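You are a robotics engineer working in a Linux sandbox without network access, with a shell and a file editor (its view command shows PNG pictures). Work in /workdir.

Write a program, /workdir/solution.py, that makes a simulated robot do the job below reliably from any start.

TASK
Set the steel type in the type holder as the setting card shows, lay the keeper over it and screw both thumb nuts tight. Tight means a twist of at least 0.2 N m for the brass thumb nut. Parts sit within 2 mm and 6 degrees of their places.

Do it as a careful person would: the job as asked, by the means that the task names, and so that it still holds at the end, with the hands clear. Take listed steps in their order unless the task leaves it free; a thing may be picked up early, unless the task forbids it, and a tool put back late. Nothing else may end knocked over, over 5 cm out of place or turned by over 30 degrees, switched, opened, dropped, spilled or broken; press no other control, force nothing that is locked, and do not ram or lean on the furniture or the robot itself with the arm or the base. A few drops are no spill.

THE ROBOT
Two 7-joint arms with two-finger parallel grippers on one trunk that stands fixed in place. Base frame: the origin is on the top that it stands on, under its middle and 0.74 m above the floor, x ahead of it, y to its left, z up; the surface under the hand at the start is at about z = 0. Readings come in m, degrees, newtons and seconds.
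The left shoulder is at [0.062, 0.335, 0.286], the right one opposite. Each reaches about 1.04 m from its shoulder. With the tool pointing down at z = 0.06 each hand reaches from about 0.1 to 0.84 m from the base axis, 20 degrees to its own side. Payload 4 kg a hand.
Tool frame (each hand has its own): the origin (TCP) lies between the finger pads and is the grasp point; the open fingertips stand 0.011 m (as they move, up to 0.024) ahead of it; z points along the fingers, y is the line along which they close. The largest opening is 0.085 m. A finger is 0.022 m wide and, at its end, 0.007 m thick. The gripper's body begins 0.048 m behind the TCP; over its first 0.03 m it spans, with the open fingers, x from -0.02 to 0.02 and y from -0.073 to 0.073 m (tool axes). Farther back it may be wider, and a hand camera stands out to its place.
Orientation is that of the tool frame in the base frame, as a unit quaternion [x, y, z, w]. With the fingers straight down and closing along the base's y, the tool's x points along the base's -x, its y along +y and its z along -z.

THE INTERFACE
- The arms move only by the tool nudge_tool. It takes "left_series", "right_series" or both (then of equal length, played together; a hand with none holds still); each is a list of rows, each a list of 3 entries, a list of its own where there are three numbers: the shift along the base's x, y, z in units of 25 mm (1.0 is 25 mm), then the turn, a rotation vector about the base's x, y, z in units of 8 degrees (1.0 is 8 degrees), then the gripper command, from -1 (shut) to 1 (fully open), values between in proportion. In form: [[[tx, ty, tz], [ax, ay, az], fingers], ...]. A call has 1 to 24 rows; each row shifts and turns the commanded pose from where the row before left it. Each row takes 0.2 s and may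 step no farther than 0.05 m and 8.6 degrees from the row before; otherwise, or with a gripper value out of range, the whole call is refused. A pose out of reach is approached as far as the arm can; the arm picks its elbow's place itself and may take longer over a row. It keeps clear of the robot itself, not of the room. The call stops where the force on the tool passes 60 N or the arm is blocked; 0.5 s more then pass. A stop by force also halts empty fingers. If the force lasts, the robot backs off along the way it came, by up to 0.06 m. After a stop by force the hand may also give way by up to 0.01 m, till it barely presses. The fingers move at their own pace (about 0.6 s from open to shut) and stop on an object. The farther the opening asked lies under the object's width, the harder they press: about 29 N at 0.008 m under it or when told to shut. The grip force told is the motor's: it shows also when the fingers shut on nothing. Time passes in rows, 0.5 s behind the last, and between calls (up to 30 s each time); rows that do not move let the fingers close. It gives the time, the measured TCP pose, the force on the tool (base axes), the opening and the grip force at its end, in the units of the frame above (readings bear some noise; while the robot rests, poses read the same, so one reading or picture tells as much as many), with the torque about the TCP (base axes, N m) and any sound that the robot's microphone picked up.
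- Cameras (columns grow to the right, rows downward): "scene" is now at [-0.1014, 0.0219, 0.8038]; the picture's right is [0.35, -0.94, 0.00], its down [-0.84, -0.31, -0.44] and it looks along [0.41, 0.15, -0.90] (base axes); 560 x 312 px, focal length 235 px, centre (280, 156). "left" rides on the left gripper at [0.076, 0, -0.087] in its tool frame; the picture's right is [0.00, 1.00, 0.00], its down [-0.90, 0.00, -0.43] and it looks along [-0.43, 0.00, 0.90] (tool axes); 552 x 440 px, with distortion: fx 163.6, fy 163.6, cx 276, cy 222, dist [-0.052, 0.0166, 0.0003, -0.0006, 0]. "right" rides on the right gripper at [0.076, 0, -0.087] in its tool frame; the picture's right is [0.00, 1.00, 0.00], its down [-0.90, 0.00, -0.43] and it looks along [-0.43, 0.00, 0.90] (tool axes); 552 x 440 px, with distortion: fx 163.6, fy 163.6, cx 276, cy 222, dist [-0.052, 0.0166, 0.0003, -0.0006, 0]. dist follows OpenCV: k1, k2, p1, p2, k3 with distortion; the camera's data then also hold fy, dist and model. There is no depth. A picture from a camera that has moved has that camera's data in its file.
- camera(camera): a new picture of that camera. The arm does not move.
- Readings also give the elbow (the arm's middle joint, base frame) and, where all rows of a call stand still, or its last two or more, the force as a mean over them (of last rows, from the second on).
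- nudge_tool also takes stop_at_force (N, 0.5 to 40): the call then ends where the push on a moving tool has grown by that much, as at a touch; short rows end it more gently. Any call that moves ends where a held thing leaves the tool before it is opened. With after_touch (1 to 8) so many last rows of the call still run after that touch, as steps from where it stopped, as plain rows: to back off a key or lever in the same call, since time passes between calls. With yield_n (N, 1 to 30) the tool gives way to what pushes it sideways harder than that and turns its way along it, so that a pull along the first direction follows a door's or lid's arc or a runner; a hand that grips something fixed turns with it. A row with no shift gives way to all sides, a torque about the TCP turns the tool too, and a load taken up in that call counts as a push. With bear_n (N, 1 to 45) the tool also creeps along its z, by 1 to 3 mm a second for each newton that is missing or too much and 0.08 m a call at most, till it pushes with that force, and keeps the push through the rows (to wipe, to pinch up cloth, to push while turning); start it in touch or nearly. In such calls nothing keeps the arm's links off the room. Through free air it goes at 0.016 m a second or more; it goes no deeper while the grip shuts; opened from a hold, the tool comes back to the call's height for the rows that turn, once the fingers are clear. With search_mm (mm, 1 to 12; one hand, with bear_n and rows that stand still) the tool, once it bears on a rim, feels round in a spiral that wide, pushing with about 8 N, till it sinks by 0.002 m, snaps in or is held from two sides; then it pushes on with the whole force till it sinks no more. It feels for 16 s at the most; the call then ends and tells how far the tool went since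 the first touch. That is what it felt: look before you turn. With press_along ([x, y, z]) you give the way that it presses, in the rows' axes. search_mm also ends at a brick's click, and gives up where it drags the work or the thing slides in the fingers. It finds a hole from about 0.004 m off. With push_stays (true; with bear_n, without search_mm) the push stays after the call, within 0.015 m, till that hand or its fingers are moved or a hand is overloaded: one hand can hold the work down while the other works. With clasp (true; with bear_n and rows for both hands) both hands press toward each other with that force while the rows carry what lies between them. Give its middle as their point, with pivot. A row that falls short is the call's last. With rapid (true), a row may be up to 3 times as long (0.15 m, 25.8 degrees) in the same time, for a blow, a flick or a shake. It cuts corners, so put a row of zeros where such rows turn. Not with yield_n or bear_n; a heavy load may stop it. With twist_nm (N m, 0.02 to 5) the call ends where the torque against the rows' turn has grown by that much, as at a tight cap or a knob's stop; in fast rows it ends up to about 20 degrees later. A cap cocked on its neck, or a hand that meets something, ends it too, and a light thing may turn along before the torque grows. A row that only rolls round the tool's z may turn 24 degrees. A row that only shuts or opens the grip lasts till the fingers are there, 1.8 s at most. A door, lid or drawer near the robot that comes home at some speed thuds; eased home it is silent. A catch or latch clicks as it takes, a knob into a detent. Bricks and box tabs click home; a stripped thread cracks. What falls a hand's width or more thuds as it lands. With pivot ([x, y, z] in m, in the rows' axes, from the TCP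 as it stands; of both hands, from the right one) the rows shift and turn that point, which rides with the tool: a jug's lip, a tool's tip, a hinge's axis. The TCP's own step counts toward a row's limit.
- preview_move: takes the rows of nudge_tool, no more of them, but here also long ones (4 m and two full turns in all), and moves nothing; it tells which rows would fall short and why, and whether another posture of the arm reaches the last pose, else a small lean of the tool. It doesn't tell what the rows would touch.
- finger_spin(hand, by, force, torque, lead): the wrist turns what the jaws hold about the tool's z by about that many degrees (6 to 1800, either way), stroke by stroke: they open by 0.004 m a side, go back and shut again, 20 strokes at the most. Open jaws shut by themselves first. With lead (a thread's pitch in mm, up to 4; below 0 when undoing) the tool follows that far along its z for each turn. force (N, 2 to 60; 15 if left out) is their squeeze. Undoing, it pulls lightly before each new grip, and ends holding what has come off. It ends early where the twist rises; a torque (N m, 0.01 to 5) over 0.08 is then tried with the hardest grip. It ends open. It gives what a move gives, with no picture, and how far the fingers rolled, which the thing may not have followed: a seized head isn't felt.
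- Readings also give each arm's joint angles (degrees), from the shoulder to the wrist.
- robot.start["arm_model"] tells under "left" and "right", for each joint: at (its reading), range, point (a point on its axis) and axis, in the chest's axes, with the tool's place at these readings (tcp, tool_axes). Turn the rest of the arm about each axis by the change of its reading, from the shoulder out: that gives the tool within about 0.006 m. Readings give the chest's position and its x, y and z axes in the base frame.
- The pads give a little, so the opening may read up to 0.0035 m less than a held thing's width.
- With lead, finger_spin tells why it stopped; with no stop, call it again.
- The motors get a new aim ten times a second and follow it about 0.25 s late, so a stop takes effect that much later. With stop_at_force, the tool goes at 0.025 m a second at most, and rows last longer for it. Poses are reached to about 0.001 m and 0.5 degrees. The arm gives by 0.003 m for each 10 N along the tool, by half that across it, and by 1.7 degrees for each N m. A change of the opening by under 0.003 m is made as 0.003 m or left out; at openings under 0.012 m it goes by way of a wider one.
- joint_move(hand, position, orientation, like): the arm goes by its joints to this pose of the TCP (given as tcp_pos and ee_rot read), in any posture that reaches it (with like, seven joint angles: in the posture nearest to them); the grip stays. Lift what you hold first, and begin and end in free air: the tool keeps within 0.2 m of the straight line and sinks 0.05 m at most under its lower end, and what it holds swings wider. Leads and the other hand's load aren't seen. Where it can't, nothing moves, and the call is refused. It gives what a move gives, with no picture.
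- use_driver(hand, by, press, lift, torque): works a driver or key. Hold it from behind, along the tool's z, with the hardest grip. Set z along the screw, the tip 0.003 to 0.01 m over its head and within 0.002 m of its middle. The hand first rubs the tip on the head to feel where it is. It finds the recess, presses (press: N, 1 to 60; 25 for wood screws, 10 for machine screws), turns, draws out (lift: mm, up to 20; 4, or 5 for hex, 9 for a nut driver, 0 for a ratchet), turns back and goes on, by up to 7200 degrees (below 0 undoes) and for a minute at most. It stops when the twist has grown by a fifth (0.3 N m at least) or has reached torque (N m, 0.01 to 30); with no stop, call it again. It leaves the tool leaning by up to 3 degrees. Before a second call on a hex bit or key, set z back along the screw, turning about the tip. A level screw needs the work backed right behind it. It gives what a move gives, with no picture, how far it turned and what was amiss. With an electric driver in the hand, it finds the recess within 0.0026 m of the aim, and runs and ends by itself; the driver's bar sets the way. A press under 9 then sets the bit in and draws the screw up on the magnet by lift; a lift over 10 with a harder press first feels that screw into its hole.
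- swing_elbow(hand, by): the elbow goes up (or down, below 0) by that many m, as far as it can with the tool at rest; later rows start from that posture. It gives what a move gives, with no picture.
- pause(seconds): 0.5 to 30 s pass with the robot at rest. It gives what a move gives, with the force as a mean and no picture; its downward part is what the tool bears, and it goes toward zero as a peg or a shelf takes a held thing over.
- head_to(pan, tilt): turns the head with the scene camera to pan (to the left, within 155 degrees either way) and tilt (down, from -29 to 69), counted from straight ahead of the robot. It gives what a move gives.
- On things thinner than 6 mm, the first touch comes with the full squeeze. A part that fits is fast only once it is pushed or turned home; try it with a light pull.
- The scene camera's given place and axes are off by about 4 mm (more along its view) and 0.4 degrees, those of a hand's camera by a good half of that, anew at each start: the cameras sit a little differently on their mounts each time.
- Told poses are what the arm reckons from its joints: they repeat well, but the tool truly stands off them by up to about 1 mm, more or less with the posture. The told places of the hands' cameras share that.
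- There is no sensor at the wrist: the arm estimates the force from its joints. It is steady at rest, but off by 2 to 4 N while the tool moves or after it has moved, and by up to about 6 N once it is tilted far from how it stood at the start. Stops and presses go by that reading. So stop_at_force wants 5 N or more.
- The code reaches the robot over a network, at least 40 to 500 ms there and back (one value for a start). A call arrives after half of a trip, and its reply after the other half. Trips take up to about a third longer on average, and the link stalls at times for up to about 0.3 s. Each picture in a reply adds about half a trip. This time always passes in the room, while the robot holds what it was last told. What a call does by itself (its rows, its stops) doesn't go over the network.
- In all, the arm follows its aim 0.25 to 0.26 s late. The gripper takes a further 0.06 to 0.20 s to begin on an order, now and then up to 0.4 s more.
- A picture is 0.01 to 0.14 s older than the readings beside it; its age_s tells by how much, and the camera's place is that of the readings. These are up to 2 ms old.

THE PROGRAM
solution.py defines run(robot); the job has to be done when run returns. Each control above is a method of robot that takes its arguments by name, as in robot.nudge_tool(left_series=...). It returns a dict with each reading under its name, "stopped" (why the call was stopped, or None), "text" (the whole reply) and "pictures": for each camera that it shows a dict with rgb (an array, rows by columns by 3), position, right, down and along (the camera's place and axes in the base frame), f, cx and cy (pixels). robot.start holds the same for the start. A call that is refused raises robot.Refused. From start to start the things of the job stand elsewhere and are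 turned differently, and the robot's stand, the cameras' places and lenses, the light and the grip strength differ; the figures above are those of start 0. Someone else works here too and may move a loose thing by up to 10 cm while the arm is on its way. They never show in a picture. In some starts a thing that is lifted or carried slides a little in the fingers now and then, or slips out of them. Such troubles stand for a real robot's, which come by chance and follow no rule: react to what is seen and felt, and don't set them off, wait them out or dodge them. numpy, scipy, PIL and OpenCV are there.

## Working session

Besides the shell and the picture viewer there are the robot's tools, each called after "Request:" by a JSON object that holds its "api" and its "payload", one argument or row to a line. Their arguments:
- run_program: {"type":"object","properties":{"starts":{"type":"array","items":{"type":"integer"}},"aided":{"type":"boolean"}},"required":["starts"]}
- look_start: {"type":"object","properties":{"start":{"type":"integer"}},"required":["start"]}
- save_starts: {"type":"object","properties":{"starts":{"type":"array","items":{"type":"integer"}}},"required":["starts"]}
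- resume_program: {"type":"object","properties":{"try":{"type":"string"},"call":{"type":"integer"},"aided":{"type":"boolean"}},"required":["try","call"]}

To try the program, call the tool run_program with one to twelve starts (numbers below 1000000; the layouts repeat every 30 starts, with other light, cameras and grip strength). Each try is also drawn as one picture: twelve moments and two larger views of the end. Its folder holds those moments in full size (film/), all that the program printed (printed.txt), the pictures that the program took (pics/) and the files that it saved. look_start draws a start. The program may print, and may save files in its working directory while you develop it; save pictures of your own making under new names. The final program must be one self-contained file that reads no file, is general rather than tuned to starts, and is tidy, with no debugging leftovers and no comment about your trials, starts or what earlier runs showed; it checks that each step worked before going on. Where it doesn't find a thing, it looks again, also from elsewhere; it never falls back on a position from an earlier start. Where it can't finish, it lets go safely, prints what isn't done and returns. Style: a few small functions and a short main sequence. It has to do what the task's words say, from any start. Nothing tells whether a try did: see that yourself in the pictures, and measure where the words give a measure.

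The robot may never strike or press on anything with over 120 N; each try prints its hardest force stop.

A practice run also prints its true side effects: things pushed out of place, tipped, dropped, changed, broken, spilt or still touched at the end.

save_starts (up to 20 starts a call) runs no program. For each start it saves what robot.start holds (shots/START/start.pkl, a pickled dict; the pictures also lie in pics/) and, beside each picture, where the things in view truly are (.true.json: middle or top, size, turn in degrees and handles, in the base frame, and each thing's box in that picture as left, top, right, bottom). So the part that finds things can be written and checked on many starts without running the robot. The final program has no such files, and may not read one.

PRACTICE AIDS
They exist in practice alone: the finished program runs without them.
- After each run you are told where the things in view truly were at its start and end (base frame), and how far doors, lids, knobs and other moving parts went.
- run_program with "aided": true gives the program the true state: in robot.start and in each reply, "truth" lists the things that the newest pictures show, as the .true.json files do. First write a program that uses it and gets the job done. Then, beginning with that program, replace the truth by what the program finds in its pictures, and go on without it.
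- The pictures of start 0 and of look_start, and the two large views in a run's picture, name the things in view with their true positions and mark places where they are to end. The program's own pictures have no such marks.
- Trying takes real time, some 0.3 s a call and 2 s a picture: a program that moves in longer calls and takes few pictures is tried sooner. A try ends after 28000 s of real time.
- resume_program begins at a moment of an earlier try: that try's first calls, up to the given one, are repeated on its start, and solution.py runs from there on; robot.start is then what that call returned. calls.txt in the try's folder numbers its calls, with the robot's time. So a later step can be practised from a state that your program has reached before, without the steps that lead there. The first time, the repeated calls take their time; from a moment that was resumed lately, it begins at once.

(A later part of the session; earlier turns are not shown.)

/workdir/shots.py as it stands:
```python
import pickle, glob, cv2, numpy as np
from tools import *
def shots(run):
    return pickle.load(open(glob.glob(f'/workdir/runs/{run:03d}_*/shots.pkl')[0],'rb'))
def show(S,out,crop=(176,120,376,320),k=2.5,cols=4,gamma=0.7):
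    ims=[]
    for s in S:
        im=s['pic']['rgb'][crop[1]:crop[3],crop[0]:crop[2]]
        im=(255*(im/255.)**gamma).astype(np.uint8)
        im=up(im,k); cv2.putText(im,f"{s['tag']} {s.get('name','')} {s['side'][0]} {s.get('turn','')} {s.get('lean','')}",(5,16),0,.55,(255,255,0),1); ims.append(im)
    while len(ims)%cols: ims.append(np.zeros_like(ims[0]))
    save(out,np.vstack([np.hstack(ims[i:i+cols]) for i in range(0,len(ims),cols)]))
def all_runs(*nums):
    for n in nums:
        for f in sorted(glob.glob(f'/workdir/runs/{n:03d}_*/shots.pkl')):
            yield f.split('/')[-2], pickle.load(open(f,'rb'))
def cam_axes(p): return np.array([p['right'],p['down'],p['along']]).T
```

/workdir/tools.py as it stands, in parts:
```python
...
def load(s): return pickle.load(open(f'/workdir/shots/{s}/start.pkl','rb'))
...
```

```bash
cd /workdir && cat src/bench.py src/rescue.py
```

```text
# ---------------------------------------------------------------- finding things

MIDDLE, AREA = np.array([0.33, 0.0, 0.0]), (0.66, 1.36)      # the part of the bench within the arms' reach
FLAT_SPREAD = [0.005, 0.005, 0, 0, 0, 3]


def varied(poses, apart=40):
    """Those of the poses whose yaw differs well from that of all earlier ones."""
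    chosen = []
    while len(poses):
        chosen.append(poses[0])
        poses = poses[abs(wrap(poses[:, 3] - poses[0, 3])) > apart]
    return chosen


class Bench:
    """The two arms, of which one works at a time, and what is known of the things before them."""

    def __init__(self, robot):
        self.robot = robot
        self.arms = [Arm(robot, side) for side in ("left", "right")]
        self.busy = self.card = self.holder = self.keeper = self.clutter = self.in_work = None
        self.faces, self.blocks, self.rest, self.nuts, self.line, self.spare = [], [], [], [], [], []
        self.to_screw = None      # pairs of a nut and its stud
        self.chance = np.random.default_rng(0)

    @property
    def things(self):
        return [self.holder, self.keeper] + self.blocks + self.nuts + self.line + self.spare

    @property
    def seats(self):
        """The frames of all slots and pockets for type, each with the height of its mouth."""
        return [(moved(base.where, seat), base.shape.size[2]) for base in self.blocks + [self.holder]
                for seat in (SLOTS if base.shape is BLOCK else POCKETS)]

    def others(self, part):
        """All that stands on the bench apart from one part."""
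        posts = [Thing(POST, moved(self.holder.where, stud * FLAT)) for stud in STUDS]
        return [thing for thing in self.things if thing is not part] + self.rest + posts

    def take_up(self, part):
        """Begin work on a part: the arms have to keep clear of all else."""
        self.in_work = part
        tops = [place_points(other.where, voxels(other.shape.size, 0.005).reshape(-1, 3))
                for other in self.others(part)]
        for arm in self.arms:
            arm.clutter = cKDTree(np.vstack([self.clutter] + tops)[:, :2])

    def use(self, arm):
        if self.busy and (self.busy is not arm or arm.bent_back):
            self.busy.park()
        self.busy = arm
        if self.holder is not None and not arm.lens.calibrated:
            calibrate(self, arm)

    def views(self, points, toward=UP, nearest=0.15, count=3):
        """Pictures of these points, taken one by one from different places, the best first."""
        around = Rotation.align_vectors([toward], [UP])[0].apply(np.r_[circle(0.06, 0, 6), circle(0.12, 0, 6)][:, :3])
        for offsets in (np.zeros((1, 3)), around):
            options = [(pose[2] + 0.03 * (arm is not self.busy) + 0.02 * rank, arm, pose) for arm in self.arms
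                       for rank, pose in enumerate(varied(arm.viewpoints(points, toward, nearest, offsets=offsets)))]
            for _, arm, pose in sorted(options, key=lambda option: option[0])[:4]:
                self.use(arm)
                if arm.try_travel(pose):
                    yield arm.look()
                    count -= 1
                    if not count:
                        return

    def shift(self, thing, where):
        """Note a thing's new frame; what stands in or on it has gone along."""
        change = where @ inv(thing.where)
        for other in self.things:
            if thing.shape in (HOLDER, BLOCK) and other is not thing and thing.bears(other):
                other.where = change @ other.where
        thing.where = where


def survey(bench):
    """Look over the bench from above the boards till everything is found."""
    for arm in bench.arms:
        arm.rise_to(OVER_BOARDS, 0.04)
    for arm in bench.arms:
        arm.park()
    views = []
    for bearing, turn, lean in ((-30, -140, 12), (5, -140, 12), (-52, -128, 5), (-15, -100, 20)):
        for arm in bench.arms:
            bench.use(arm)
            if arm.try_travel(arm.from_polar([bearing * arm.sign, 0.42, OVER_BOARDS, turn * arm.sign, lean])):
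                views.append(arm.look())
        if views and take_stock(bench, views):
            return
    raise Trouble("the card, the holder, the keeper, two type blocks and two nuts were not all found")


def board_face(views, board):
    """A board's face, whose ends are found by its side edges."""
    starts = [moved(board.where @ BOARD_FACE, [along, BOARD.size[1] / 2, 0]) for along in np.linspace(-0.08, 0.08, 17)]
    fits = [align(views, "light", BOARD.outline, start, [0.01, 0.003, 0.005, 0, 1, 2]) for start in starts]
    return Thing(BOARD, max(fits, key=lambda fit: fit[1])[0])


def take_stock(bench, views):
    def best(shape, count, z=0.0, area=AREA):
        return [Thing(shape, where) for where in search(views, shape, MIDDLE + z * UP, area, count)]

    faces = [board_face(views, board) for board in best(BOARD, 2, area=(0.75, 1.8))]
    holder, keeper, blocks = best(HOLDER, 1), best(KEEPER, 1, KEEPER_ON_REST), best(BLOCK, 2)
    nuts = [nut for nut in best(NUT, 6) if not any(other.bears(nut) for other in blocks + keeper)]
    likeness = [max(find_row(view, face)[0] for view in views) for face in faces]
    if not (holder and keeper and len(blocks) == 2 and len(nuts) >= 2 and max(likeness, default=0) > 0.15):
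        return False
    (bench.holder,), (bench.keeper,), bench.blocks, bench.nuts = holder, keeper, blocks, nuts[:2]
    bench.faces, bench.card = faces, faces[int(np.argmax(likeness))]
    mat = cv2.medianBlur(footprint(views, NUT, MIDDLE, AREA, 0.005)[1].astype(np.float32), 3)
    bench.clutter = lattice(*AREA, 0.005)[mat < 0.2] + MIDDLE
    under = moved(bench.keeper.where, -KEEPER_ON_REST * UP)
    bench.rest = [Thing(REST_PLATE, under)] + [Thing(REST_BAR, moved(under, [x, 0, 0])) for x in (-0.07, 0.07)]
    points = lattice(BOARD.size[0] + 0.04, BOARD.size[1], 0.01).reshape(-1, 3)
    for arm in bench.arms:
        arm.boards = cKDTree(np.vstack([place_points(face.where, points) for face in faces]))
    return True


def find_again(bench, thing, views, reach=0.13):
    """Search pictures for a thing near where it was; returns whether it was found."""
    shape = thing.shape
    rivals = [other for other in bench.things if other is not thing and other.shape.colour == shape.colour
              and other.shape is not TYPE and other.upright]
    side = 2 * reach + shape.size[0] + 0.03
    for where in search(views, shape, thing.place, (side, side), 3, 0.003):
        if not any(other.bears(Thing(shape, where)) for other in rivals):
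            if abs(wrap(heading(where) - heading(thing.where))) > 90:
                where = moved(where, [0, 0, 0, 0, 0, 180])
            where, fit = align(views, shape.edge, shape.outline, where, FLAT_SPREAD)
            if fit > shape.fit:
                bench.shift(thing, where)
                return True
    return False


def locate(bench, thing):
    """Look at a thing from above, and farther round if it is not there; returns the picture."""
    for border, reach in ((0.01, 0.05), (0.1, 0.13)):
        for view in bench.views(thing.corners(border), count=2):
            if find_again(bench, thing, [view], reach):
                return view
    raise Trouble(f"the {thing.shape.name} is not to be found")


def calibrate(bench, arm):
    """Learn how a hand's camera is mounted by seeing the holder from several sides."""
    for nearest in (0.15, 0.22):
        offsets = lattice(0.25, 0.15, 0.05).reshape(-1, 3) @ bench.holder.where[:3, :3].T
        poses = varied(arm.viewpoints(bench.holder.corners(0.012), nearest=nearest, offsets=offsets))[:6]
        views = [arm.look() for pose in sorted(poses, key=lambda pose: arm.to_polar(pose)[3]) if arm.try_travel(pose)]
        if not views:
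            return
        where, fit = bench.holder.where, 0.0
        for reach in (8.0, 3.0):
            where, fit = align(views, "warm", HOLDER.outline, where, [.01, .01, 0, 0, 0, 3], reach, calibrate=True)
        if fit > 0.7:
            bench.shift(bench.holder, where)
            arm.lens.calibrated = True
            return
        arm.lens.mount = np.zeros(7)
        find_again(bench, bench.holder, views[-1:])
    raise Trouble(f"the {arm.side} camera does not show the holder clearly")


def read_card(bench):
    """The glyphs for the pockets, from left to right."""
    row = moved(bench.card.where, ROW_PLACE)
    corners = place_points(row, [[u, v, 0] for u in np.linspace(-0.21, 0.21, 7) for v in (-0.04, 0.04)])
    for view in bench.views(corners, place_points(row, unit(np.array([0, 0.4, 1]))) - row[:3, 3], 0.2, count=5):
        glyphs = read_glyphs(view, bench.card)
        if glyphs:
            return glyphs
    raise Trouble("the setting card cannot be read")


def read_block(view, block, glyphs):
    """For each slot of a block, the likeness and frame of its type, taken for each of the glyphs."""
    both_ways = [[[find_glyph(view, glyph, moved(where, slot), 0.0025) for glyph in glyphs] for slot in SLOTS]
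                 for where in (block.where, moved(block.where, [0, 0, 0, 0, 0, 180]))]
    return max(both_ways, key=lambda slots: sum(max(found[0] for found in slot) for slot in slots))


def choose_type(bench):
    """Find the piece of type for each glyph on the card; the spare pieces are noted as things, too."""
    glyphs = read_card(bench)
    for attempt in range(3):
        slots = []
        for block in bench.blocks:
            for view in bench.views(block.corners(0.012) + 0.025 * UP, nearest=0.125 + 0.01 * attempt):
                if find_again(bench, block, [view]):
                    slots += read_block(view, block, glyphs)
                    break
            else:
                locate(bench, block)
        likeness = np.array([[found[0] for found in slot] for slot in slots]).reshape(-1, len(glyphs))
        wanted, chosen = linear_sum_assignment(-likeness.T)
        if len(slots) == 2 * len(SLOTS) and likeness[chosen, wanted].min() > SAME_GLYPH:
            bench.line = [Thing(TYPE, slots[slot][i][1], glyphs[i]) for i, slot in zip(wanted, chosen)]
            bench.spare = [Thing(TYPE, max(slot, key=lambda found: found[0])[1])
                           for i, slot in enumerate(slots) if i not in chosen]
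            return
    raise Trouble("the type that the card asks for is not all to be found")


# ---------------------------------------------------------------- parts that have fallen
# A border is an array of rows, each of four vectors: a point on an edge, the direction in which the
# picture gets brighter there, and the normals of the faces that must be seen and not seen for that.

Solid = namedtuple("Solid", "metal contrast alike filling border")


def prism_border(corners, low, high, ends=(-1, 1), gap=0.004):
    """The border of an upright prism with these corners (anticlockwise), as it shows against a brighter ground."""
    corners = np.c_[corners, np.zeros(len(corners))]
    sides = np.roll(corners, -1, axis=0) - corners
    normals, rows = unit(np.cross(sides, UP)), []
    for corner, side, normal, earlier in zip(corners, sides, normals, np.roll(normals, 1, axis=0)):
        edges = [(corner + low * UP, (high - low) * UP, earlier)]
        edges += [(corner + (high if end > 0 else low) * UP, side, end * UP) for end in ends]
        for start, edge, other in edges:
            count = max(1, round(norm(edge) / gap))
            for point in start + (np.arange(count)[:, None] + 0.5) / count * edge:
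                rows += [[point, unit(normal + other), *faces] for faces in ((normal, other), (other, normal))]
    return np.array(rows)


def box_border(width, depth, *heights, **options):
    return prism_border(np.array([[1, 1], [-1, 1], [-1, -1], [1, -1]]) * [width / 2, depth / 2], *heights, **options)


def label_border():
    """The border of the pale label on the front of a type."""
    front = frame([0, -TYPE.size[1] / 2, 0.0215], Rotation.from_euler("x", 90, degrees=True).as_matrix())
    return np.array([[place_points(front, row[:3]), -front[:3, :3] @ row[3:], front[:3, 2], -front[:3, 2]]
                     for row in rectangle(0.0086, 0.0086, 0, corner=0.001)[::2]])


def filling(shape, cell, is_solid):
    points = voxels(shape.size, cell).reshape(-1, 3) + shape.size * UP / 2
    return points[is_solid(*abs(points.T))]


SOLIDS = {
    TYPE: Solid("steel", "unlike_steel", {TYPE: 0.0, HOLE: 0.5},
                filling(TYPE, 0.003, lambda x, y, z: (z < 0.028) | (y < 0.0063)),
                np.r_[box_border(0.012, 0.017, 0, 0.028), box_border(0.012, 0.0126, 0.028, 0.038, [1]),
                      label_border()]),
    NUT: Solid("brass", "blue", {NUT: 0.0, KEEPER: 0.5},
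               filling(NUT, 0.0035, lambda x, y, z: np.hypot(x, y) < np.where(z < 0.006, 0.009, 0.013)),
               prism_border(circle(0.0137, 0, 16)[:, :2], 0.006, 0.016, gap=0.006)),
    KEEPER: Solid("brass", "blue", {NUT: 0.0},
                  filling(KEEPER, 0.005, lambda x, y, z: (x > 0.082) | (y > 0.007)),
                  box_border(0.24, 0.034, 0, 0.005, gap=0.012))}


def look_round(bench, place, radius, nearest, slant):
    """Pictures of the surroundings of a place, from above and from four sides."""
    ring = place + circle(radius, 0, 6)[:, :3]
    ways = [UP] + [unit(UP + slant * out) for out in circle(1, 0, 4)[:, 3:] @ spin(bench.chance.uniform(0, 90))]
    return [view for toward in ways for view in bench.views(ring, toward, nearest, 1)]


def pixel_weights(view, things, alike):
    """How much each pixel counts: less if it shows one of these things, whose shapes look alike."""
    weights = np.ones_like(view.light)
    for thing in sorted(things, key=lambda thing: -alike[thing.shape]):
        top = thing.corners(0.001)
        pixels = view.project(np.r_[top, top - thing.where[:3, 2] * thing.shape.size[2]])
        cv2.fillConvexPoly(weights, cv2.convexHull(pixels.round().astype(np.int32)), alike[thing.shape])
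    return weights


def in_sight(view, points, things):
    """Which points lie in a picture and not behind these things."""
    clear = view.shows(view.project(points))
    for thing in things:
        below = (thing.corners()[:, 2].max() - points[..., 2:]) / (view.origin[2] - points[..., 2:])
        clear &= (below[..., 0] < 0) | (thing.distance(points + (view.origin - points) * below) > 0.001)
    return clear


def pixel_values(channel, pixels):
    return map_coordinates(channel, np.moveaxis(pixels[..., ::-1], -1, 0), order=1)


class Space:
    """The space over a place on the bench as some pictures show it, into which a part can be fitted."""

    def __init__(self, bench, views, part, place, reach, cell):
        self.views, self.size, self.solid, self.cell = views, part.shape.size, SOLIDS[part.shape], cell
        self.points = voxels([2 * reach, 2 * reach, 0.084], cell) + [*place[:2], 0.036]
        holes = [Thing(HOLE, frame((mouth - seat[2, 3]) * UP) @ seat) for seat, mouth in bench.seats]
        near = [other for other in bench.others(part) + holes if other.distance(place) < 1.5 * reach + 0.04]
        alike = [other for other in near if other.shape in self.solid.alike]
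        unlike = [other for other in near if other not in alike + holes]
        self.masks = [pixel_weights(view, alike, self.solid.alike) for view in views]
        self.values = np.mean([
            in_sight(view, self.points, unlike) * pixel_values(mask * (2.5 * getattr(view, self.solid.metal) - 1.5),
                                                               view.project(self.points))
            for view, mask in zip(views, self.masks)], axis=0)
        to_robot = norm(self.points[..., None, :2] - COLUMNS[:, :2], axis=-1) - COLUMNS[:, 2]
        taken = (self.points[..., 2] < 0) | (to_robot.min(-1) < 0.035)
        for other in near:
            if other.shape in (HOLDER, BLOCK, HOLE):
                taken[other.distance(self.points) < (0 if other.shape is HOLE else -0.002)] = other.shape is not HOLE
        self.values[taken] = -1

    def filled(self, frames, blur):
        """For each frame, how well the shape's inside is of its metal."""
        own = self.solid.filling - self.size * UP / 2
        inside = frames[:, None, :3, 3] + own @ frames[:, :3, :3].transpose(0, 2, 1)
        cells = np.moveaxis(inside - self.points[0, 0, 0], -1, 0) / self.cell
        return map_coordinates(gaussian_filter(self.values, blur / self.cell), cells, order=1, cval=-1).mean(1)

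    def bordered(self, frames, blur):
        """For each frame, how clearly the shape's border shows."""
        point, way, seen, unseen = np.moveaxis(np.einsum("nij,bkj->nbki", frames[:, :3, :3], self.solid.border), 2, 0)
        point, total = point + (frames[:, :3, 3] - frames[:, :3, 2] * self.size[2] / 2)[:, None], 0
        for view, mask in zip(self.views, self.masks):
            toward = unit(view.origin - point)
            which, row = np.nonzero((np.sum(toward * seen, -1) > 0.1) & (np.sum(toward * unseen, -1) < 0.1))
            across = (0.001 + blur) * way[which, row]
            dim, bright = view.project(point[which, row] - across), view.project(point[which, row] + across)
            rise = np.subtract(*(pixel_values(getattr(view, self.solid.contrast), at) for at in (bright, dim)))
            weight = view.shows(dim) * pixel_values(mask, dim)
            total += np.bincount(which, weight * (np.tanh(rise / 0.3) - 0.25), len(frames))
        return 8 * total / len(self.views) / len(self.solid.border)

    def fit(self, frames, steps, level=False):
        """Improve guesses of the middle frame by ever smaller random changes; returns the best score and frame."""
        chance, size = np.random.default_rng(0), self.size
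        for step in steps:
            scores = self.filled(frames, 0.3 * step) + self.bordered(frames, 0.4 * step)
            frames = frames[np.argsort(-scores)[:25].repeat(10)]
            by = chance.normal(size=(len(frames), 6)) * step * (np.arange(len(frames)) % 10 > 0)[:, None]
            turn = by[:, 3:] / np.sqrt(size @ size - size ** 2) * (abs(frames[:, 2, :3]) if level else 1)
            frames[:, :3, 3] += np.einsum("nij,nj->ni", frames[:, :3, :3], by[:, :3] * np.sqrt(size / size.min()) / 2)
            frames[:, :3, :3] = frames[:, :3, :3] @ Rotation.from_rotvec(turn).as_matrix()
        return scores.max(), frames[0]

    def finds(self, count):
        """Fits at the places that are most of the metal, the best first."""
        blurred, found = gaussian_filter(self.values, 0.003 / self.cell), []
        for _ in range(count):
            peak = self.points[np.unravel_index(blurred.argmax(), blurred.shape)]
            blurred[norm((self.points - peak)[..., :2], axis=-1) < 0.022] = -1
            starts = np.array([frame(peak, turn) for turn in Rotation.random(1000, 0).as_matrix()])
            found.append(self.fit(starts, np.geomspace(0.012, 0.001, 14)))
        return sorted(found, key=lambda fit: -fit[0])

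    def refine(self, middle):
        """The best fit among the ways up in which the shape looks much the same; a low and level one is likelier."""
        upmost = middle[:3, abs(middle[2, :3]).argmax()]
        levelling = Rotation.align_vectors([UP * upmost[2]], [upmost])[0].as_matrix()
        ways = Rotation.from_euler("ZX", [[turn, flip] for turn in range(0, 360, 90) for flip in (0, 180)], True)
        fits = []
        for axes, level in ((middle[:3, :3], False), (levelling @ middle[:3, :3], True)):
            for way in ways.as_matrix():
                score, found = self.fit(frame(middle[:3, 3], axes @ way)[None], np.geomspace(.006, .0003, 10), level)
                fits.append((score + 0.12 * level - 10 * found[2, 3], found))
        return max(fits, key=lambda fit: fit[0])[1]


def find_standing(bench, views, piece, place):
    """The frame, its last one or a free seat near a place, in which pictures from several sides show a type's glyph."""
    others = [other for other in bench.others(piece) if other.shape is TYPE]
    for where in [piece.where] + [seat for seat, _ in bench.seats]:
        if norm((where[:3, 3] - place) * FLAT) < 0.04 and not any(other.bears(Thing(TYPE, where)) for other in others):
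            if sum(find_glyph(view, piece.glyph, where, 0.0025)[0] > SAME_GLYPH for view in views) >= 0.6 * len(views):
                return where
    return None


def settle(bench, views, part, middle):
    """A part's frame from the fit of its middle, with what is known of how such a part can lie."""
    shape, others = part.shape, bench.others(part)
    on_stud = shape is NUT and any(other.shape is POST and other.bears(Thing(shape, middle)) for other in others)
    if middle[2, 2] < 0 and (shape is KEEPER or on_stud):
        middle = moved(middle, [0, 0, 2 * WAIST[shape] - shape.size[2], 180, 0, 0])
    found = Thing(shape, moved(middle, -shape.size * UP / 2))
    if found.upright and shape is not TYPE:
        found.where = align(views, shape.edge, shape.outline, found.where, [0.002, 0.002, 0.003, 0, 0, 1])[0]
    sunk = [other.corners()[0, 2] - found.lowest for other in others if other.bears(found)] + [-found.lowest]
    return frame(max([0.0] + [depth for depth in sunk if depth < 0.004]) * UP) @ found.where


def look_closely(bench, part, place):
    """Look for a part at a place from close by, twice if in doubt, and note its frame; returns whether it is there."""
    shape, views, reach = part.shape, [], part.shape.size.max() / 2 + 0.025
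    for least in (0.85, 0.5):
        views += look_round(bench, place, reach - 0.01, 0.125, 0.9)
        if len(views) < 3:
            continue
        standing = find_standing(bench, views, part, place) if shape is TYPE else None
        if standing is not None:
            part.where = standing
            return True
        space = Space(bench, views, part, place, reach + 0.01, 0.0025 if shape is KEEPER else 0.0015)
        middle = space.refine(space.finds(3)[0][1])
        scores = np.r_[space.bordered(middle[None], 0), space.filled(middle[None], 0)]
        if scores.min() < 0.12 or np.max(abs(middle[:2, 3] - place[:2])) > reach - 0.005:
            break
        if scores.min() > 0.2 and scores.sum() > least:
            part.where = settle(bench, views, part, middle)
            return True
    return False


def look_for(bench, part):
    """Find out where and which way up a part lies, in ever wider circles round where it last was."""
    for base in [bench.holder] + bench.blocks:
        if base.distance(part.middle) < 0.15 or base is bench.holder:
            with suppress(Trouble):       # the part may hide it
                locate(bench, base)
    last = part.middle * FLAT
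    if look_closely(bench, part, last + min(part.middle[2], 0.03) * UP):
        return
    for place in last + np.r_[[[0, 0, 0]], circle(0.16, 0, 5)[:, :3]]:
        views = look_round(bench, place, 0.12, 0.2, 0.5)
        finds = Space(bench, views, part, place, part.shape.size.max() / 2 + 0.13, 0.003).finds(8) if views else []
        if any(score > 0.5 and look_closely(bench, part, middle[:3, 3]) for score, middle in finds[:2]):
            return
    raise Trouble(f"a {part.shape.name} has fallen and is not to be found")
```

```bash
cd /workdir && cat src/handling.py
```

```text
# ---------------------------------------------------------------- taking and placing

Way = namedtuple("Way", "cost pick start width opening arm place goal", defaults=[None] * 3)
LIFT = 0.06
FAINT_FIT = 0.35                  # how much must be seen of the outline of a nut that mirrors the dark gripper
AIM_FIT = 0.72                    # and of the outline of what a part is to be set on
STEEPEST = 0.72                   # the sine of the steepest line along which a part can be pinched

# Pinches: turn of the hand on the part, depth of the fingertips under its top, its width there, play, cost.
PINCHES = {
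    TYPE: [(turn, 0.008, 0.012, 0.009, 18) if turn % 180 else (turn, 0.018, 0.017, 0.015, 0)
           for turn in range(0, 360, 90)],
    KEEPER: [(turn, depth, 0.034, play, cost) for turn in (0, 180)
             for depth, play, cost in ((0.008, 0.016, 0), (0.008, 0.008, 20), (0.004, 0.012, 60))],
    NUT: [(turn, 0.0095, 0.027, play, cost) for turn in range(0, 360, 18) for play, cost in ((0.016, 0), (0.008, 20))]}
WAIST = {TYPE: 0.018, KEEPER: 0.0025, NUT: 0.011}      # where along its axis a fallen part is taken
SEAT_LEANS, TURNING_LEANS = {TYPE: range(-36, 37, 4), KEEPER: [0], NUT: [0]}, range(-64, 65, 8)
# Heights of a part's underside: where it meets its seat, under which it has likely and surely entered, the lowest.
ENTRY = {TYPE: (0.0228, 0.0195, 0.018, 0.014), KEEPER: (0.053, 0.04, 0.04, 0.034), NUT: (0.053, 0.0512, 0.0495, 0.044)}
SPIN_STROKE = [-45, -90, -135, -175]


def finger_points(pose, opening):
    """Points on the outside of the fingers."""
    return place_points(tool_frame(pose), [
        [x, side * (opening / 2 + out), tip_ahead(opening) - back] for x in (-0.011, 0, 0.011) for side in (-1, 1)
        for back, out in ((0, 0), (0, 0.008), (0.012, 0.014), (0.025, 0.02), (0.04, 0.03))])


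def squared_up(part, across):
    """A part's frame once pads that close along a direction have levelled that, and the hand's yaw for it."""
    return turned(part, across, across * FLAT), np.degrees(np.arctan2(-across[0], across[1]))


def grips(part, leans):
    """The proper pinches of a part with these leans of the hand."""
    floor, ways = 0.001 + (0.0 if part.shape is KEEPER else max(0.0, part.lowest)), []
    for turn, depth, width, play, cost in PINCHES[part.shape]:
        across = part.where[:3, :3] @ spin(turn)[:, 1]
        if abs(across[2]) > STEEPEST:
            continue
        start, yaw = squared_up(part, across)
        height, under, inward = ((part.shape.size[2] - depth, 0, 1e-4) if part.upright
                                 else (WAIST[part.shape], 0.006, 1.5e-4))
        for lean in leans:
            pose, side = np.r_[place_points(start, height * UP) - under * UP, yaw, lean], np.sign(lean)
            corner = side * spin(yaw)[:, 0] * (0.011 - inward * abs(lean))      # the pads' lowest corner
            pose = shifted(pose, corner + tool_axes(pose) @ [0.011 * side, 0, -tip_ahead(width)])
            pose[2] += max(0.0, floor - finger_points(pose, width)[:, 2].min())
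            ways.append(Way(cost + 100 * abs(across[2]), pose, start, width, width + play))
    return ways


def odd_grips(part, chance):
    """Pinches for a part in a tight place: along any of its axes, off its middle, shallow or with little play."""
    skin = np.array([point * [1, 1, height] for point in part.shape.outline[:, :3] for height in np.linspace(0, 1, 14)])
    lines = [(spin(pinch[0])[:, 1], pinch[2]) for pinch in PINCHES[part.shape]]
    lines += [(side * UP, part.shape.size[2]) for side in (-1, 1)]
    lines = [(across, width) for line, width in lines if abs((across := part.where[:3, :3] @ line)[2]) < STEEPEST]
    ways = []
    for _ in range(3000):
        across, width = lines[chance.integers(len(lines))]
        start, yaw = squared_up(part, across)
        tip = place_points(start, chance.choice(skin)) + spin(yaw)[:, 0] * chance.uniform(-0.008, 0.008)
        pose = np.r_[tip, yaw, chance.normal(0, 18)]
        x, y, z = place_points(inv(tool_frame(pose)) @ start, skin).T
        span = np.ptp(place_points(part.where, skin) @ spin(yaw)[:, 1])
        pose = shifted(pose, tool_axes(pose) @ [0, (y.min() + y.max()) / 2, -tip_ahead(width)])
        under_pads, play = (abs(x) < 0.009) & (z < -0.003), chance.uniform(0.005, 0.014)
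        pinched = under_pads.any() and np.ptp(y[under_pads]) > np.ptp(y) - 0.0005
        if pinched and finger_points(pose, width)[:, 2].min() > 0:
            off_middle = abs(np.mean(x)) / part.shape.size.max() ** 0.5
            cost = 400 * off_middle + 5000 * max(0, 0.009 + z[under_pads].min()) + 3000 * (0.014 - play)
            ways.append(Way(cost + 100 * abs(across[2]), pose, start, width, span + play))
    return ways


def rail_grips(keeper):
    """Pinches of one of the keeper's two rails, with a finger in the slot between them."""
    return [way._replace(pick=shifted(way.pick, tool_axes(way.pick) @ [0, aside, -0.0023]), width=0.01, opening=0.016)
            for way in grips(keeper, [-16, 0, 16]) for aside in (-0.012, 0.012)]


def placings(held, goals):
    """Those of some frames to which a hand can bring what it holds, each with the hand's pose there."""
    tools = np.reshape(goals, (-1, 4, 4)) @ inv(held)
    usable = (abs(tools[:, 2, 1]) < 0.1) & (tools[:, 2, 2] < -0.35)
    return [(goals[i], hand_pose(tools[i])) for i in np.flatnonzero(usable)]


def options(bench, part, goals, pinches):
    """The ways to take a part to one of some frames with the best of these pinches, the best first."""
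    reach = part.shape.size.max() / 2 + 0.08
    others = [other for other in bench.others(bench.in_work) + bench.faces
              if other is not part and other.distance(part.middle) < reach]
    clear, ways = [], []
    for way in pinches:
        fingers = np.vstack([finger_points(way.pick, opening) for opening in (way.opening, way.width)])
        gap = min((other.distance(fingers).min() for other in others), default=1.0)
        if gap > 0:
            clear.append(way._replace(cost=way.cost + 5000 * max(0, 0.006 - gap)))
    for way in sorted(clear, key=lambda way: way.cost + bench.chance.random())[:120]:
        ways += [way._replace(cost=way.cost + max(abs(way.pick[4]), abs(place[4])), place=place, goal=goal)
                 for goal, place in placings(inv(tool_frame(way.pick)) @ way.start, goals)]
    if not ways:
        return []
    stations = np.array([[way.pick, way.place] for way in ways])
    strokes = SPIN_STROKE if part.shape is NUT and goals[0][2, 3] > KEEPER_SEATED else []
    poses = np.hstack([stations, raised(stations, LIFT)] + [stations[:, 1:] + [0, 0, 0, turn, 0] for turn in strokes])
    found = []
    for arm in bench.arms:
        rolls = abs(arm.posture(poses.reshape(-1, 5))[2]).reshape(len(ways), -1).max(1)
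        found += [way._replace(arm=arm, cost=way.cost + 1500 * max(0, 0.012 - margin) + 0.15 * max(0, roll - 90))
                  for way, margin, roll in zip(ways, arm.margin(poses, 0.0), rolls) if margin > 0]
    return sorted(found, key=lambda way: way.cost)


def approach(bench, ways):
    """Bring a hand over a part by the first way that the arm can follow to its end; None if there is none."""
    for way in ways[:25]:
        arm = way.arm
        bench.use(arm)
        arm.rise_to(TRAVEL_HEIGHT)
        there, on = arm.route(arm.pose, over(way.pick)), arm.route(over(way.pick), over(way.place))
        if there is not None and on is not None and arm.in_reach(
                np.vstack([there[::3], there[-1], way.pick, there[-1], on[::3], on[-1], way.place])):
            arm.opening = way.opening
            arm.go(there)
            return way
    return None


def over(pose):
    return raised(pose, max(LIFT, TRAVEL_HEIGHT - pose[2]))


def trace(views, shape, where, spread, held=False, hidden_by=()):
    """Like align, for close pictures: the shape's edges are sought farther off if they fit clearly better there."""
    outline = shape.outline
    for other in hidden_by:
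        outline = outline[other.distance(place_points(where, outline[:, :3])) > 0.008]
    fits = {reach: align(views, shape.edge, outline, where, spread, reach, held) for reach in (3.0, 7.0, 14.0)}
    return fits[max(fits, key=lambda reach: fits[reach][1] - 0.005 * reach)]


def confirm(view, part):
    """A part's frame as a close picture shows it; None if it is not there."""
    if part.shape is TYPE:
        likeness, where = find_glyph(view, part.glyph, part.where, 0.005)
        return where if likeness > SAME_GLYPH else None
    where, fit = trace([view], part.shape, part.where, FLAT_SPREAD)
    return where if fit > (FAINT_FIT if part.shape is NUT else KEEPER.fit) else None


def grasp(part, way):
    """Close the fingers on the part under the hand."""
    arm = way.arm
    arm.go(raised(way.pick, 0.035), 0.0125)
    where = confirm(arm.look(), Thing(part.shape, way.start, part.glyph)) if part.upright else way.start
    if where is None:
        raise Trouble(f"the {part.shape.name} is no longer where it was")
    pick, part.where = hand_pose(where @ inv(way.start) @ tool_frame(way.pick)), where
    arm.go(raised(pick, 0.03), 0.008)
    arm.steer(np.zeros(3), pick[:3], [0.02, 0.008, 0.0])
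    held = inv(arm.tool) @ part.where
    if abs(arm.set_opening(0.0) - way.width) > 0.004:
        raise Trouble(f"the fingers did not close on the {part.shape.name}")
    arm.part, arm.held = part, held


def see_held(views, part, held):
    """How a part sits in the fingers, as a frame in the tool frame; None if that cannot be seen."""
    if part.shape is TYPE:
        return see_held_type(views, part.glyph, held)
    spread = [0.002, 0.001, 0.002, 1, 3, 1] if part.shape is KEEPER else [0.001, 0.001, 0.001, 0, 0, 0]
    seen, fit = trace(views, part.shape, held, spread, held=True)
    if part.shape is NUT:         # the pads centre it, even where it is too dark to be seen
        return seen if fit > FAINT_FIT else held
    return seen if fit > KEEPER.fit else None


def take_aim(bench, arm, base, seat):
    """Measure the held part and what it is to go on in the same two pictures."""
    middles = arm.viewpoints(base.corners(0.006), UP, 0.13, hand_pose(base.where @ seat @ inv(arm.held)),
                             np.linspace(-0.108, 0.108, 7)[:, None] * base.where[:3, 0], share=0.5)
    pairs = [[shifted(middle, side * tool_axes(middle)[:, 1]) for side in (-0.04, 0.04)] for middle in middles[:200]]
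    for pair in [pair for pair in pairs if arm.margin(pair) > 0][:12:3]:
        views = [arm.look() for side in pair if arm.try_travel(side)]
        if arm.width < 0.006:
            raise Trouble("a part slipped out of the fingers")
        if len(views) < 2:
            continue
        where, fit = trace(views, base.shape, base.where, [0.003, 0.003, 0.001, 0, 0, 1],
                           hidden_by=[nut for nut in bench.nuts if base.bears(nut)])
        held = see_held(views, arm.part, arm.held)
        if fit <= max(base.shape.fit, AIM_FIT):
            find_again(bench, bench.holder, views)
        elif held is not None:
            bench.shift(base, where)
            arm.held = held
            return
    raise Trouble(f"the {arm.part.shape.name} in the hand and the {base.shape.name} cannot be made out")


def hover(arm, goal):
    """Bring the held part to just above a frame."""
    arm.travel(raised(hand_pose(goal @ inv(arm.held)), 0.045))
    arm.steer(arm.held[:3, 3], goal[:3, 3], [0.027, 0.012, 0.003])


def insert(bench, arm, base, goal):
    """Lower the held part onto its seat on the base till it has entered."""
    seat = inv(base.where) @ goal
    arm.rise_to(over(arm.pose)[2])
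    arm.travel(over(hand_pose(goal @ inv(arm.held))))
    mouth, likely, surely, lowest = ENTRY[arm.part.shape]
    for _ in range(3):
        take_aim(bench, arm, base, seat)
        goal = base.where @ seat
        hover(arm, moved(goal, (mouth - goal[2, 3]) * UP))
        arm.feel_down(lowest)
        if arm.load_height > surely:
            arm.feel_round()
        if arm.load_height < likely:
            arm.part.where = goal
            return
        arm.go(raised(arm.pose, 0.045), 0.01)
    raise Trouble(f"the {arm.part.shape.name} does not go onto its seat")


def let_go(arm):
    arm.set_opening(arm.width + 0.011)
    arm.part = None
    arm.rise_to(arm.pose[2] + 0.045, 0.015)


def free_spots(bench, part):
    """Frames in which a part can stand on the bare mat, the nearest to the holder first."""
    places = lattice(0.48, 1.2, 0.04).reshape(-1, 3) + MIDDLE
    places = places[np.argsort(norm(places - bench.holder.place, axis=1))]
    spots = [flat_frame(*place, yaw) for place in places for yaw in range(0, 360, 45)]
    rims = np.array([place_points(spot, part.shape.outline[::3, :3])[:, :2] for spot in spots])
    return [spot for spot, room in zip(spots, bench.arms[0].clutter.query(rims)[0].min(1)) if room > 0.04][:600:5]


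def on_spot(shape, spot, where):
    """The frame in which a shape meets a spot when it is the same way up as in another frame."""
    where = spot @ frame(np.zeros(3), where[:3, :3])
    return frame(-Thing(shape, where).lowest * UP) @ where


def on_its_side(shape, spot):
    """The frames in which a shape lies on a spot, tipped over to the front."""
    tipped = moved(moved(spot, shape.size[2] / 2 * np.array([0, 1, 0])), [0, 0, 0, 90, 0, 0])
    sides = [moved(tipped, [0, 0, 0, 0, 0, turn]) for turn in sorted({pinch[0] for pinch in PINCHES[shape]})]
    return [frame(-Thing(shape, side).lowest * UP) @ side for side in sides]


def put_down(arm, spots):
    """Set the held part down in the first of these frames that the arm can reach."""
    arm.rise_to(over(arm.pose)[2])
    for spot, place in placings(arm.held, spots):
        if arm.margin([place, over(place)], 0.0) > 0 and arm.try_travel(over(place)):
            lowest = min(0.0, finger_points(place, arm.width)[:, 2].min())
            hover(arm, frame((0.005 - lowest) * UP) @ spot)
            arm.feel_down(-0.006, 5.0)
            arm.part.where = spot
            return let_go(arm)
    raise Trouble(f"there is no free spot for the {arm.part.shape.name}")


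def stopovers(bench, part, goals):
    """Frames on the mat that bring a part nearer to its goals, with the pinches to take it there; the best first."""
    def leads_on(where, onward, leans):
        there = Thing(part.shape, where)
        return bool(options(bench, there, onward, grips(there, leans)))

    shape, proper = part.shape, grips(part, TURNING_LEANS)
    spots = [spot for spot in free_spots(bench, part) if norm((spot[:3, 3] - part.middle) * FLAT) > 0.025]
    handy = [spot for spot in spots if leads_on(spot, goals[::3], [0])]
    yield handy, proper
    if part.where[2, 2] > STEEPEST or shape is KEEPER:
        yield handy, odd_grips(part, bench.chance)
        yield spots, proper + odd_grips(part, bench.chance) + (rail_grips(part) if shape is KEEPER else [])
        return
    yield spots, proper
    lying = []
    for sides in (on_its_side(shape, spot) for spot in spots):
        if all(leads_on(side, spots[::4], [-40, -32, 48]) for side in sides[:2]):
            lying += sides
    yield lying, proper
    odd = odd_grips(part, bench.chance)
    yield lying, odd
    ways_up = {tuple(way.start[2, :3].round(2)): way.start for way in odd}
    yield [on_spot(shape, spot, start) for spot in spots for start in ways_up.values()], odd


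def fetch(bench, part, goals, base):
    """Take a part and lower it onto one of some frames on the base; returns the arm that still holds it.

    A part that cannot go there from where it lies is first moved to a free spot and stood up.
    """
    for _ in range(5):
        bench.take_up(part)
        upright = part.upright
        way = upright and approach(bench, options(bench, part, goals, grips(part, SEAT_LEANS[part.shape])))
        if way:
            grasp(part, way)
            insert(bench, way.arm, base, way.goal)
            return way.arm
        for spots, pinches in stopovers(bench, part, goals):
            way = approach(bench, options(bench, part, spots, pinches))
            if way:
                break
        else:
            break
        grasp(part, way)
        put_down(way.arm, [way.goal] + spots)
        if not (upright and part.upright):
            look_for(bench, part)
    raise Trouble(f"no hand can take the {part.shape.name} to its place")


def clear_hand(bench):
    """After a mishap, put down what is still held and lift the hand clear."""
    arm = bench.busy
    if arm is None:
        return
    arm.reply = bench.robot.pause(seconds=1.0)
    if arm.part and arm.width > 0.006:
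        spots = free_spots(bench, arm.part)
        sides = [side for spot in spots for side in on_its_side(arm.part.shape, spot)]
        as_held = [on_spot(arm.part.shape, spot, tool_frame(np.zeros(5)) @ arm.held) for spot in spots]
        put_down(arm, spots + sides + as_held)
    elif arm.part:
        arm.part.where, arm.part = arm.tool @ arm.held, None
    if not arm.opening:
        arm.set_opening(arm.width + 0.011)
    arm.rise_to(TRAVEL_HEIGHT)
```

```bash
cd /workdir && cat tmp/lines.py && ls -d runs/071* && ls runs/071_start429 && sed -n 900,990p runs/071_start429/calls.txt | cut -c1-220
```

```text
import sys, glob, json, re, numpy as np, cv2
src = open('/workdir/tmp/final_a.py').read(); g = {}; exec(src, g)
RUN = sys.argv[1]; ends = eval(sys.argv[2])
tiles = []
for s, (x, y, yaw) in ends.items():
    best = None
    for j in sorted(glob.glob(f'runs/{RUN}_start{s}/pics/*.json'), key=lambda p: int(p.split('/')[-1].split('_')[0]))[-14:]:
        d = json.load(open(j)); im = cv2.imread(j[:-5] + '.png')
        cam = dict(cx=d['cx'], cy=d['cy'], f=d.get('f', d.get('fx')), fy=d['fy'], dist=d['dist'], rgb=im)
        T = g['frame'](d['position'], np.array([d[k] for k in ('right', 'down', 'along')]).T)
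        P = g['place_points'](g['flat_frame'](x, y, .046, yaw), g['lattice'](.26, .05, .0004))
        q = g['place_points'](np.linalg.inv(T), P); px = g['to_pixels'](cam, *np.moveaxis(q, -1, 0))
        mid = px[40:85, 120:530]
        vis = g['in_picture'](cam, mid, .03).mean(); res = np.linalg.norm(np.diff(mid, axis=0), axis=-1).min() * np.linalg.norm(np.diff(mid, axis=1), axis=-1).min()
        sc = vis ** 8 * res
        if best is None or sc > best[0]: best = sc, cv2.remap(im, px.astype(np.float32), None, cv2.INTER_CUBIC), j
    t = best[1]; cv2.putText(t, f"{s} {best[2].split('/')[-1][:-5]}", (2, 14), 0, .5, (0, 255, 255)); tiles.append(t)
tiles += [tiles[0] * 0] * (len(tiles) % 2)
cv2.imwrite('tmp/lines.png', np.vstack([np.hstack(tiles[i:i + 2]) for i in range(0, len(tiles), 2)]))
runs/071_start414
runs/071_start423
runs/071_start424
runs/071_start425
runs/071_start426
runs/071_start427
runs/071_start428
runs/071_start429
runs/071_start430
runs/071_start431
runs/071_start432
runs/071_start433
calls.txt
film
film.png
pics
printed.txt
solution.py
900 1808.8 s nudge_tool
901 1809.9 s nudge_tool
902 1811.0 s nudge_tool
903 1812.0 s nudge_tool
904 1814.1 s nudge_tool
905 1815.5 s nudge_tool
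906 1880.5 s finger_spin
907 1952.5 s finger_spin
908 1989.1 s finger_spin
909 2000.6 s finger_spin
910 2012.1 s finger_spin
911 2043.0 s finger_spin
912 2043.9 s nudge_tool
913 2082.1 s finger_spin
914 2083.0 s nudge_tool
915 2121.4 s finger_spin
916 2122.4 s nudge_tool
917 2158.6 s finger_spin
918 2159.5 s nudge_tool
919 2196.7 s finger_spin
920 2197.6 s nudge_tool
921 2234.1 s finger_spin
922 2235.1 s nudge_tool
923 2273.4 s finger_spin
924 2274.4 s nudge_tool
925 2309.9 s finger_spin
926 2310.9 s nudge_tool
927 2330.9 s finger_spin
928 2343.6 s finger_spin
929 2418.1 s finger_spin
930 2488.4 s finger_spin
931 2560.7 s finger_spin
932 2633.7 s finger_spin
933 2688.1 s finger_spin
934 2689.8 s pause
935 2691.3 s nudge_tool
936 2691.6 s preview_move
937 2695.9 s nudge_tool
938 2696.1 s preview_move
939 2697.3 s nudge_tool
940 2698.6 s nudge_tool
941 2699.8 s nudge_tool
942 2700.9 s nudge_tool
943 2702.2 s nudge_tool
944 2703.4 s nudge_tool
945 2704.8 s nudge_tool
946 2706.1 s nudge_tool
947 2707.3 s nudge_tool
948 2707.5 s preview_move
949 2710.1 s nudge_tool
950 2711.3 s pause
951 2711.6 s camera
952 2712.2 s preview_move
953 2715.7 s nudge_tool
954 2716.9 s pause
955 2717.2 s camera
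956 2717.7 s preview_move
957 2719.4 s nudge_tool
958 2720.7 s pause
959 2720.9 s camera
960 2722.0 s nudge_tool
961 2722.3 s preview_move
962 2724.4 s nudge_tool
963 2725.7 s pause
964 2725.9 s camera
965 2726.4 s preview_move
966 2729.6 s nudge_tool
967 2730.8 s pause
968 2731.0 s camera
969 2731.5 s preview_move
970 2736.0 s nudge_tool
971 2737.2 s pause
972 2737.5 s camera
973 2738.6 s nudge_tool
974 2738.9 s preview_move
975 2744.2 s nudge_tool
976 2745.4 s pause
977 2745.6 s camera
978 2755.3 s nudge_tool
979 2758.8 s pause
980 2770.4 s pause
981 2782.1 s pause
982 2794.3 s pause
983 2806.0 s pause
984 2817.9 s pause
985 2829.8 s pause
986 2841.3 s pause
987 2853.0 s pause
988 2864.9 s pause
989 2876.6 s pause
990 2889.1 s pause
```

```bash
cd /workdir && cat runs/071_start429/printed.txt | tail -20; cat src/res313.py; cat off.py; cat tmp/ev.py
```

```text
A thumb nut is drawn as tight as the fingers can, but the twist reading does not confirm 0.25 N m.
A thumb nut is drawn as tight as the fingers can, but the twist reading does not confirm 0.25 N m.
Stopped: no clear way for the left hand. Not done: screwing the thumb nuts tight.
The hand could not be withdrawn: no clear way for the left hand.

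class Patched:
    def __init__(self, robot, pictures): self._r = robot; self.start = dict(robot.start, pictures=pictures)
    def __getattr__(self, name): return getattr(self._r, name)
def _run(robot):
    S = pickle.load(open('/workdir/runs/067_start313/shots.pkl', 'rb'))
    start = robot.pause(seconds=1.0)
    robot = Patched(robot, {s['side']: s['pic'] for s in S[:2]}); robot.start.update({k: v for k, v in start.items() if k != 'pictures'})
    bench = Bench(robot); arms = {a.side: a for a in bench.arms}
    take_stock(bench, [View(s['pic'], arms[s['side']].lens, frame(s['tcp'], Rotation.from_quat(s['rot']).as_matrix()), s['width']) for s in S[:2]])
    for s in S[:80]: arms[s['side']].lens.mount, arms[s['side']].lens.calibrated = s['mount'], True
    bench.holder.where = flat_frame(0.245, -0.17, 0, -90); bench.keeper.where = moved(bench.holder.where, KEEPER_SEATED * UP)
    bench.busy = arms['right']; bench.busy.opening = 0.02; bench.busy.rise_to(TRAVEL_HEIGHT)
    nut = min(bench.nuts, key=lambda n: n.place[1]); other = max(bench.nuts, key=lambda n: n.place[1])
    bench.to_screw = [(nut, STUDS[1]), (other, STUDS[0])]; bench.take_up(nut); look_for(bench, nut)
    def step(b):
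        b.in_work = b.in_work or nut
        screw_nuts(b)
    try: persist(bench, step)
    except DeadEnd as e: print('DeadEnd', e)
    withdraw(bench)
from dev import *
g=use('motion','camera','things','glyphs','bench','handling','rescue','job'); globals().update(g)
import time
class R:
    def __init__(s,n): s.start=load(n)
def mk(n):
    L=LAY[n]; b=Bench(R(n))
    b.holder=Thing(HOLDER,flat_frame(*L['holder'],0,-90)); b.keeper=Thing(KEEPER,flat_frame(*L['keeper'][:2],.018,L['keeper'][2]))
    b.blocks=[Thing(BLOCK,flat_frame(*L[k][:2],0,L[k][2])) for k in 'AB']; b.nuts=[Thing(NUT,flat_frame(*x[:2],0,-180)) for x in L['nuts']]
    cards=[flat_frame(c[1],c[2],0,c[3])@frame([0,-.0965,0]) for c in L['cards']]
    face=lattice(.46,.3,.01).reshape(-1,3)+[0,.15,0]
    for a in b.arms:
        if cards: a.boards=cKDTree(np.vstack([place_points(c@BOARD_FACE,face) for c in cards]))
    T=[Thing(TYPE,moved(k.where,s)) for k in b.blocks for s in SLOTS]
    b.line=[T[i] for i in (6,3,11,12,0,5,7,9,13,2)]; b.spare=[t for t in T if t not in b.line]
    return b,b.line
def mk2(n):
    b,line=mk(n)
    under = moved(b.keeper.where, -KEEPER_ON_REST * UP)
    b.rest = [Thing(REST_PLATE, under)] + [Thing(REST_BAR, moved(under, [x, 0, 0])) for x in (-0.07, 0.07)]
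    pts=[place_points(t.where, voxels(t.shape.size,.005).reshape(-1,3)) for t in b.things+b.rest]
    edge=lattice(*AREA,.005).reshape(-1,3)+MIDDLE
    b.clutter=np.vstack(pts+[edge[(edge[:,0]>.6)|(edge[:,0]<.12)]])
    return b,line
import sys, glob
for d in sorted(glob.glob(sys.argv[1])):
    C = [l.split() for l in open(d + '/calls.txt')]; C = [(int(c[0]), float(c[1]), c[3]) for c in C]
    ev = []
    for i in range(1, len(C) - 1):
        if C[i][2] == 'pause' and C[i + 1][2] != 'camera':
            ev.append((C[i][0], C[i][1], round(C[i][1] - C[i - 1][1], 1), C[i - 1][2][:5], C[i + 1][2][:5]))
    base = min(round(C[i][1] - C[i - 1][1], 1) for i in range(1, len(C) - 1) if C[i][2] == 'pause')
    print(d, 'look pause', base, [(e[0], round(e[2] - base + .5, 1)) for e in ev])
```

```bash
cd /workdir && ls runs/071_start429/pics | sort -n | tail -16; for f in $(ls runs/071_start429/pics/*.json | sort -t/ -k4 -n | tail -6); do echo $f; python3 -c "
import json,sys; d=json.load(open('$f')); print({k:d[k] for k in ('position','right','down','along')})"; done; cat py; cat dev.py | head -40
```

```text
962_left.json
962_left.png
1022_left.json
1022_left.png
1026_left.json
1026_left.png
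1030_left.json
1030_left.png
1035_left.json
1035_left.png
1039_left.json
1039_left.png
1043_left.json
1043_left.png
1048_left.json
1048_left.png
runs/071_start429/pics/1026_left.json
{'position': [0.1845, -0.1639, 0.185], 'right': [-0.9663, -0.2575, 0.0009], 'down': [-0.2445, 0.9184, 0.3113], 'along': [-0.081, 0.3006, -0.9503]}
runs/071_start429/pics/1030_left.json
{'position': [0.1081, -0.0201, 0.1531], 'right': [-0.9658, -0.2591, 0.0008], 'down': [-0.196, 0.7328, 0.6516], 'along': [-0.1694, 0.6292, -0.7586]}
runs/071_start429/pics/1035_left.json
{'position': [0.1253, -0.1013, 0.1028], 'right': [-0.9656, -0.2601, 0.0011], 'down': [-0.0868, 0.3263, 0.9413], 'along': [-0.2453, 0.9087, -0.3377]}
runs/071_start429/pics/1039_left.json
{'position': [0.1895, -0.0034, 0.1017], 'right': [-0.2635, -0.9647, -0.0034], 'down': [-0.3261, 0.0858, 0.9414], 'along': [-0.908, 0.2491, -0.3372]}
runs/071_start429/pics/1043_left.json
{'position': [0.0779, 0.1277, 0.1755], 'right': [0.2599, -0.9656, -0.0027], 'down': [-0.871, -0.2356, 0.4312], 'along': [-0.417, -0.1097, -0.9023]}
runs/071_start429/pics/1048_left.json
{'position': [-0.0663, -0.0553, 0.2053], 'right': [-0.261, -0.9654, 0.0009], 'down': [-0.964, 0.2607, 0.0533], 'along': [-0.0518, 0.013, -0.9986]}
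#!/bin/bash
cd /workdir; PYTHONPATH=/workdir:$PYTHONPATH OMP_NUM_THREADS=1 OPENBLAS_NUM_THREADS=1 exec python3 "$@"
import sys, pickle, numpy as np
sys.path.insert(0,'/workdir')
from shots import *
from scipy.spatial.transform import Rotation
np.set_printoptions(precision=2,suppress=True,linewidth=220,legacy='1.25')
def use(*names):
    g={}
    exec(compile(''.join(open(f'/workdir/src/{n}.py').read() for n in names),'src','exec'),g)
    return g
LAY=pickle.load(open('/workdir/layouts.pkl','rb'))
def view_of(g,s,lens):
    v=g['View'](s['pic'],lens,g['frame'](s['tcp'],Rotation.from_quat(s['rot']).as_matrix()),s['width']); v.s=s; return v
def views_of(g,S,tags,lenses=None):
    lenses=lenses if lenses is not None else {}
    return [view_of(g,s,lenses.setdefault(s['side'],g['Lens']())) for s in S if s['tag'] in tags]
```

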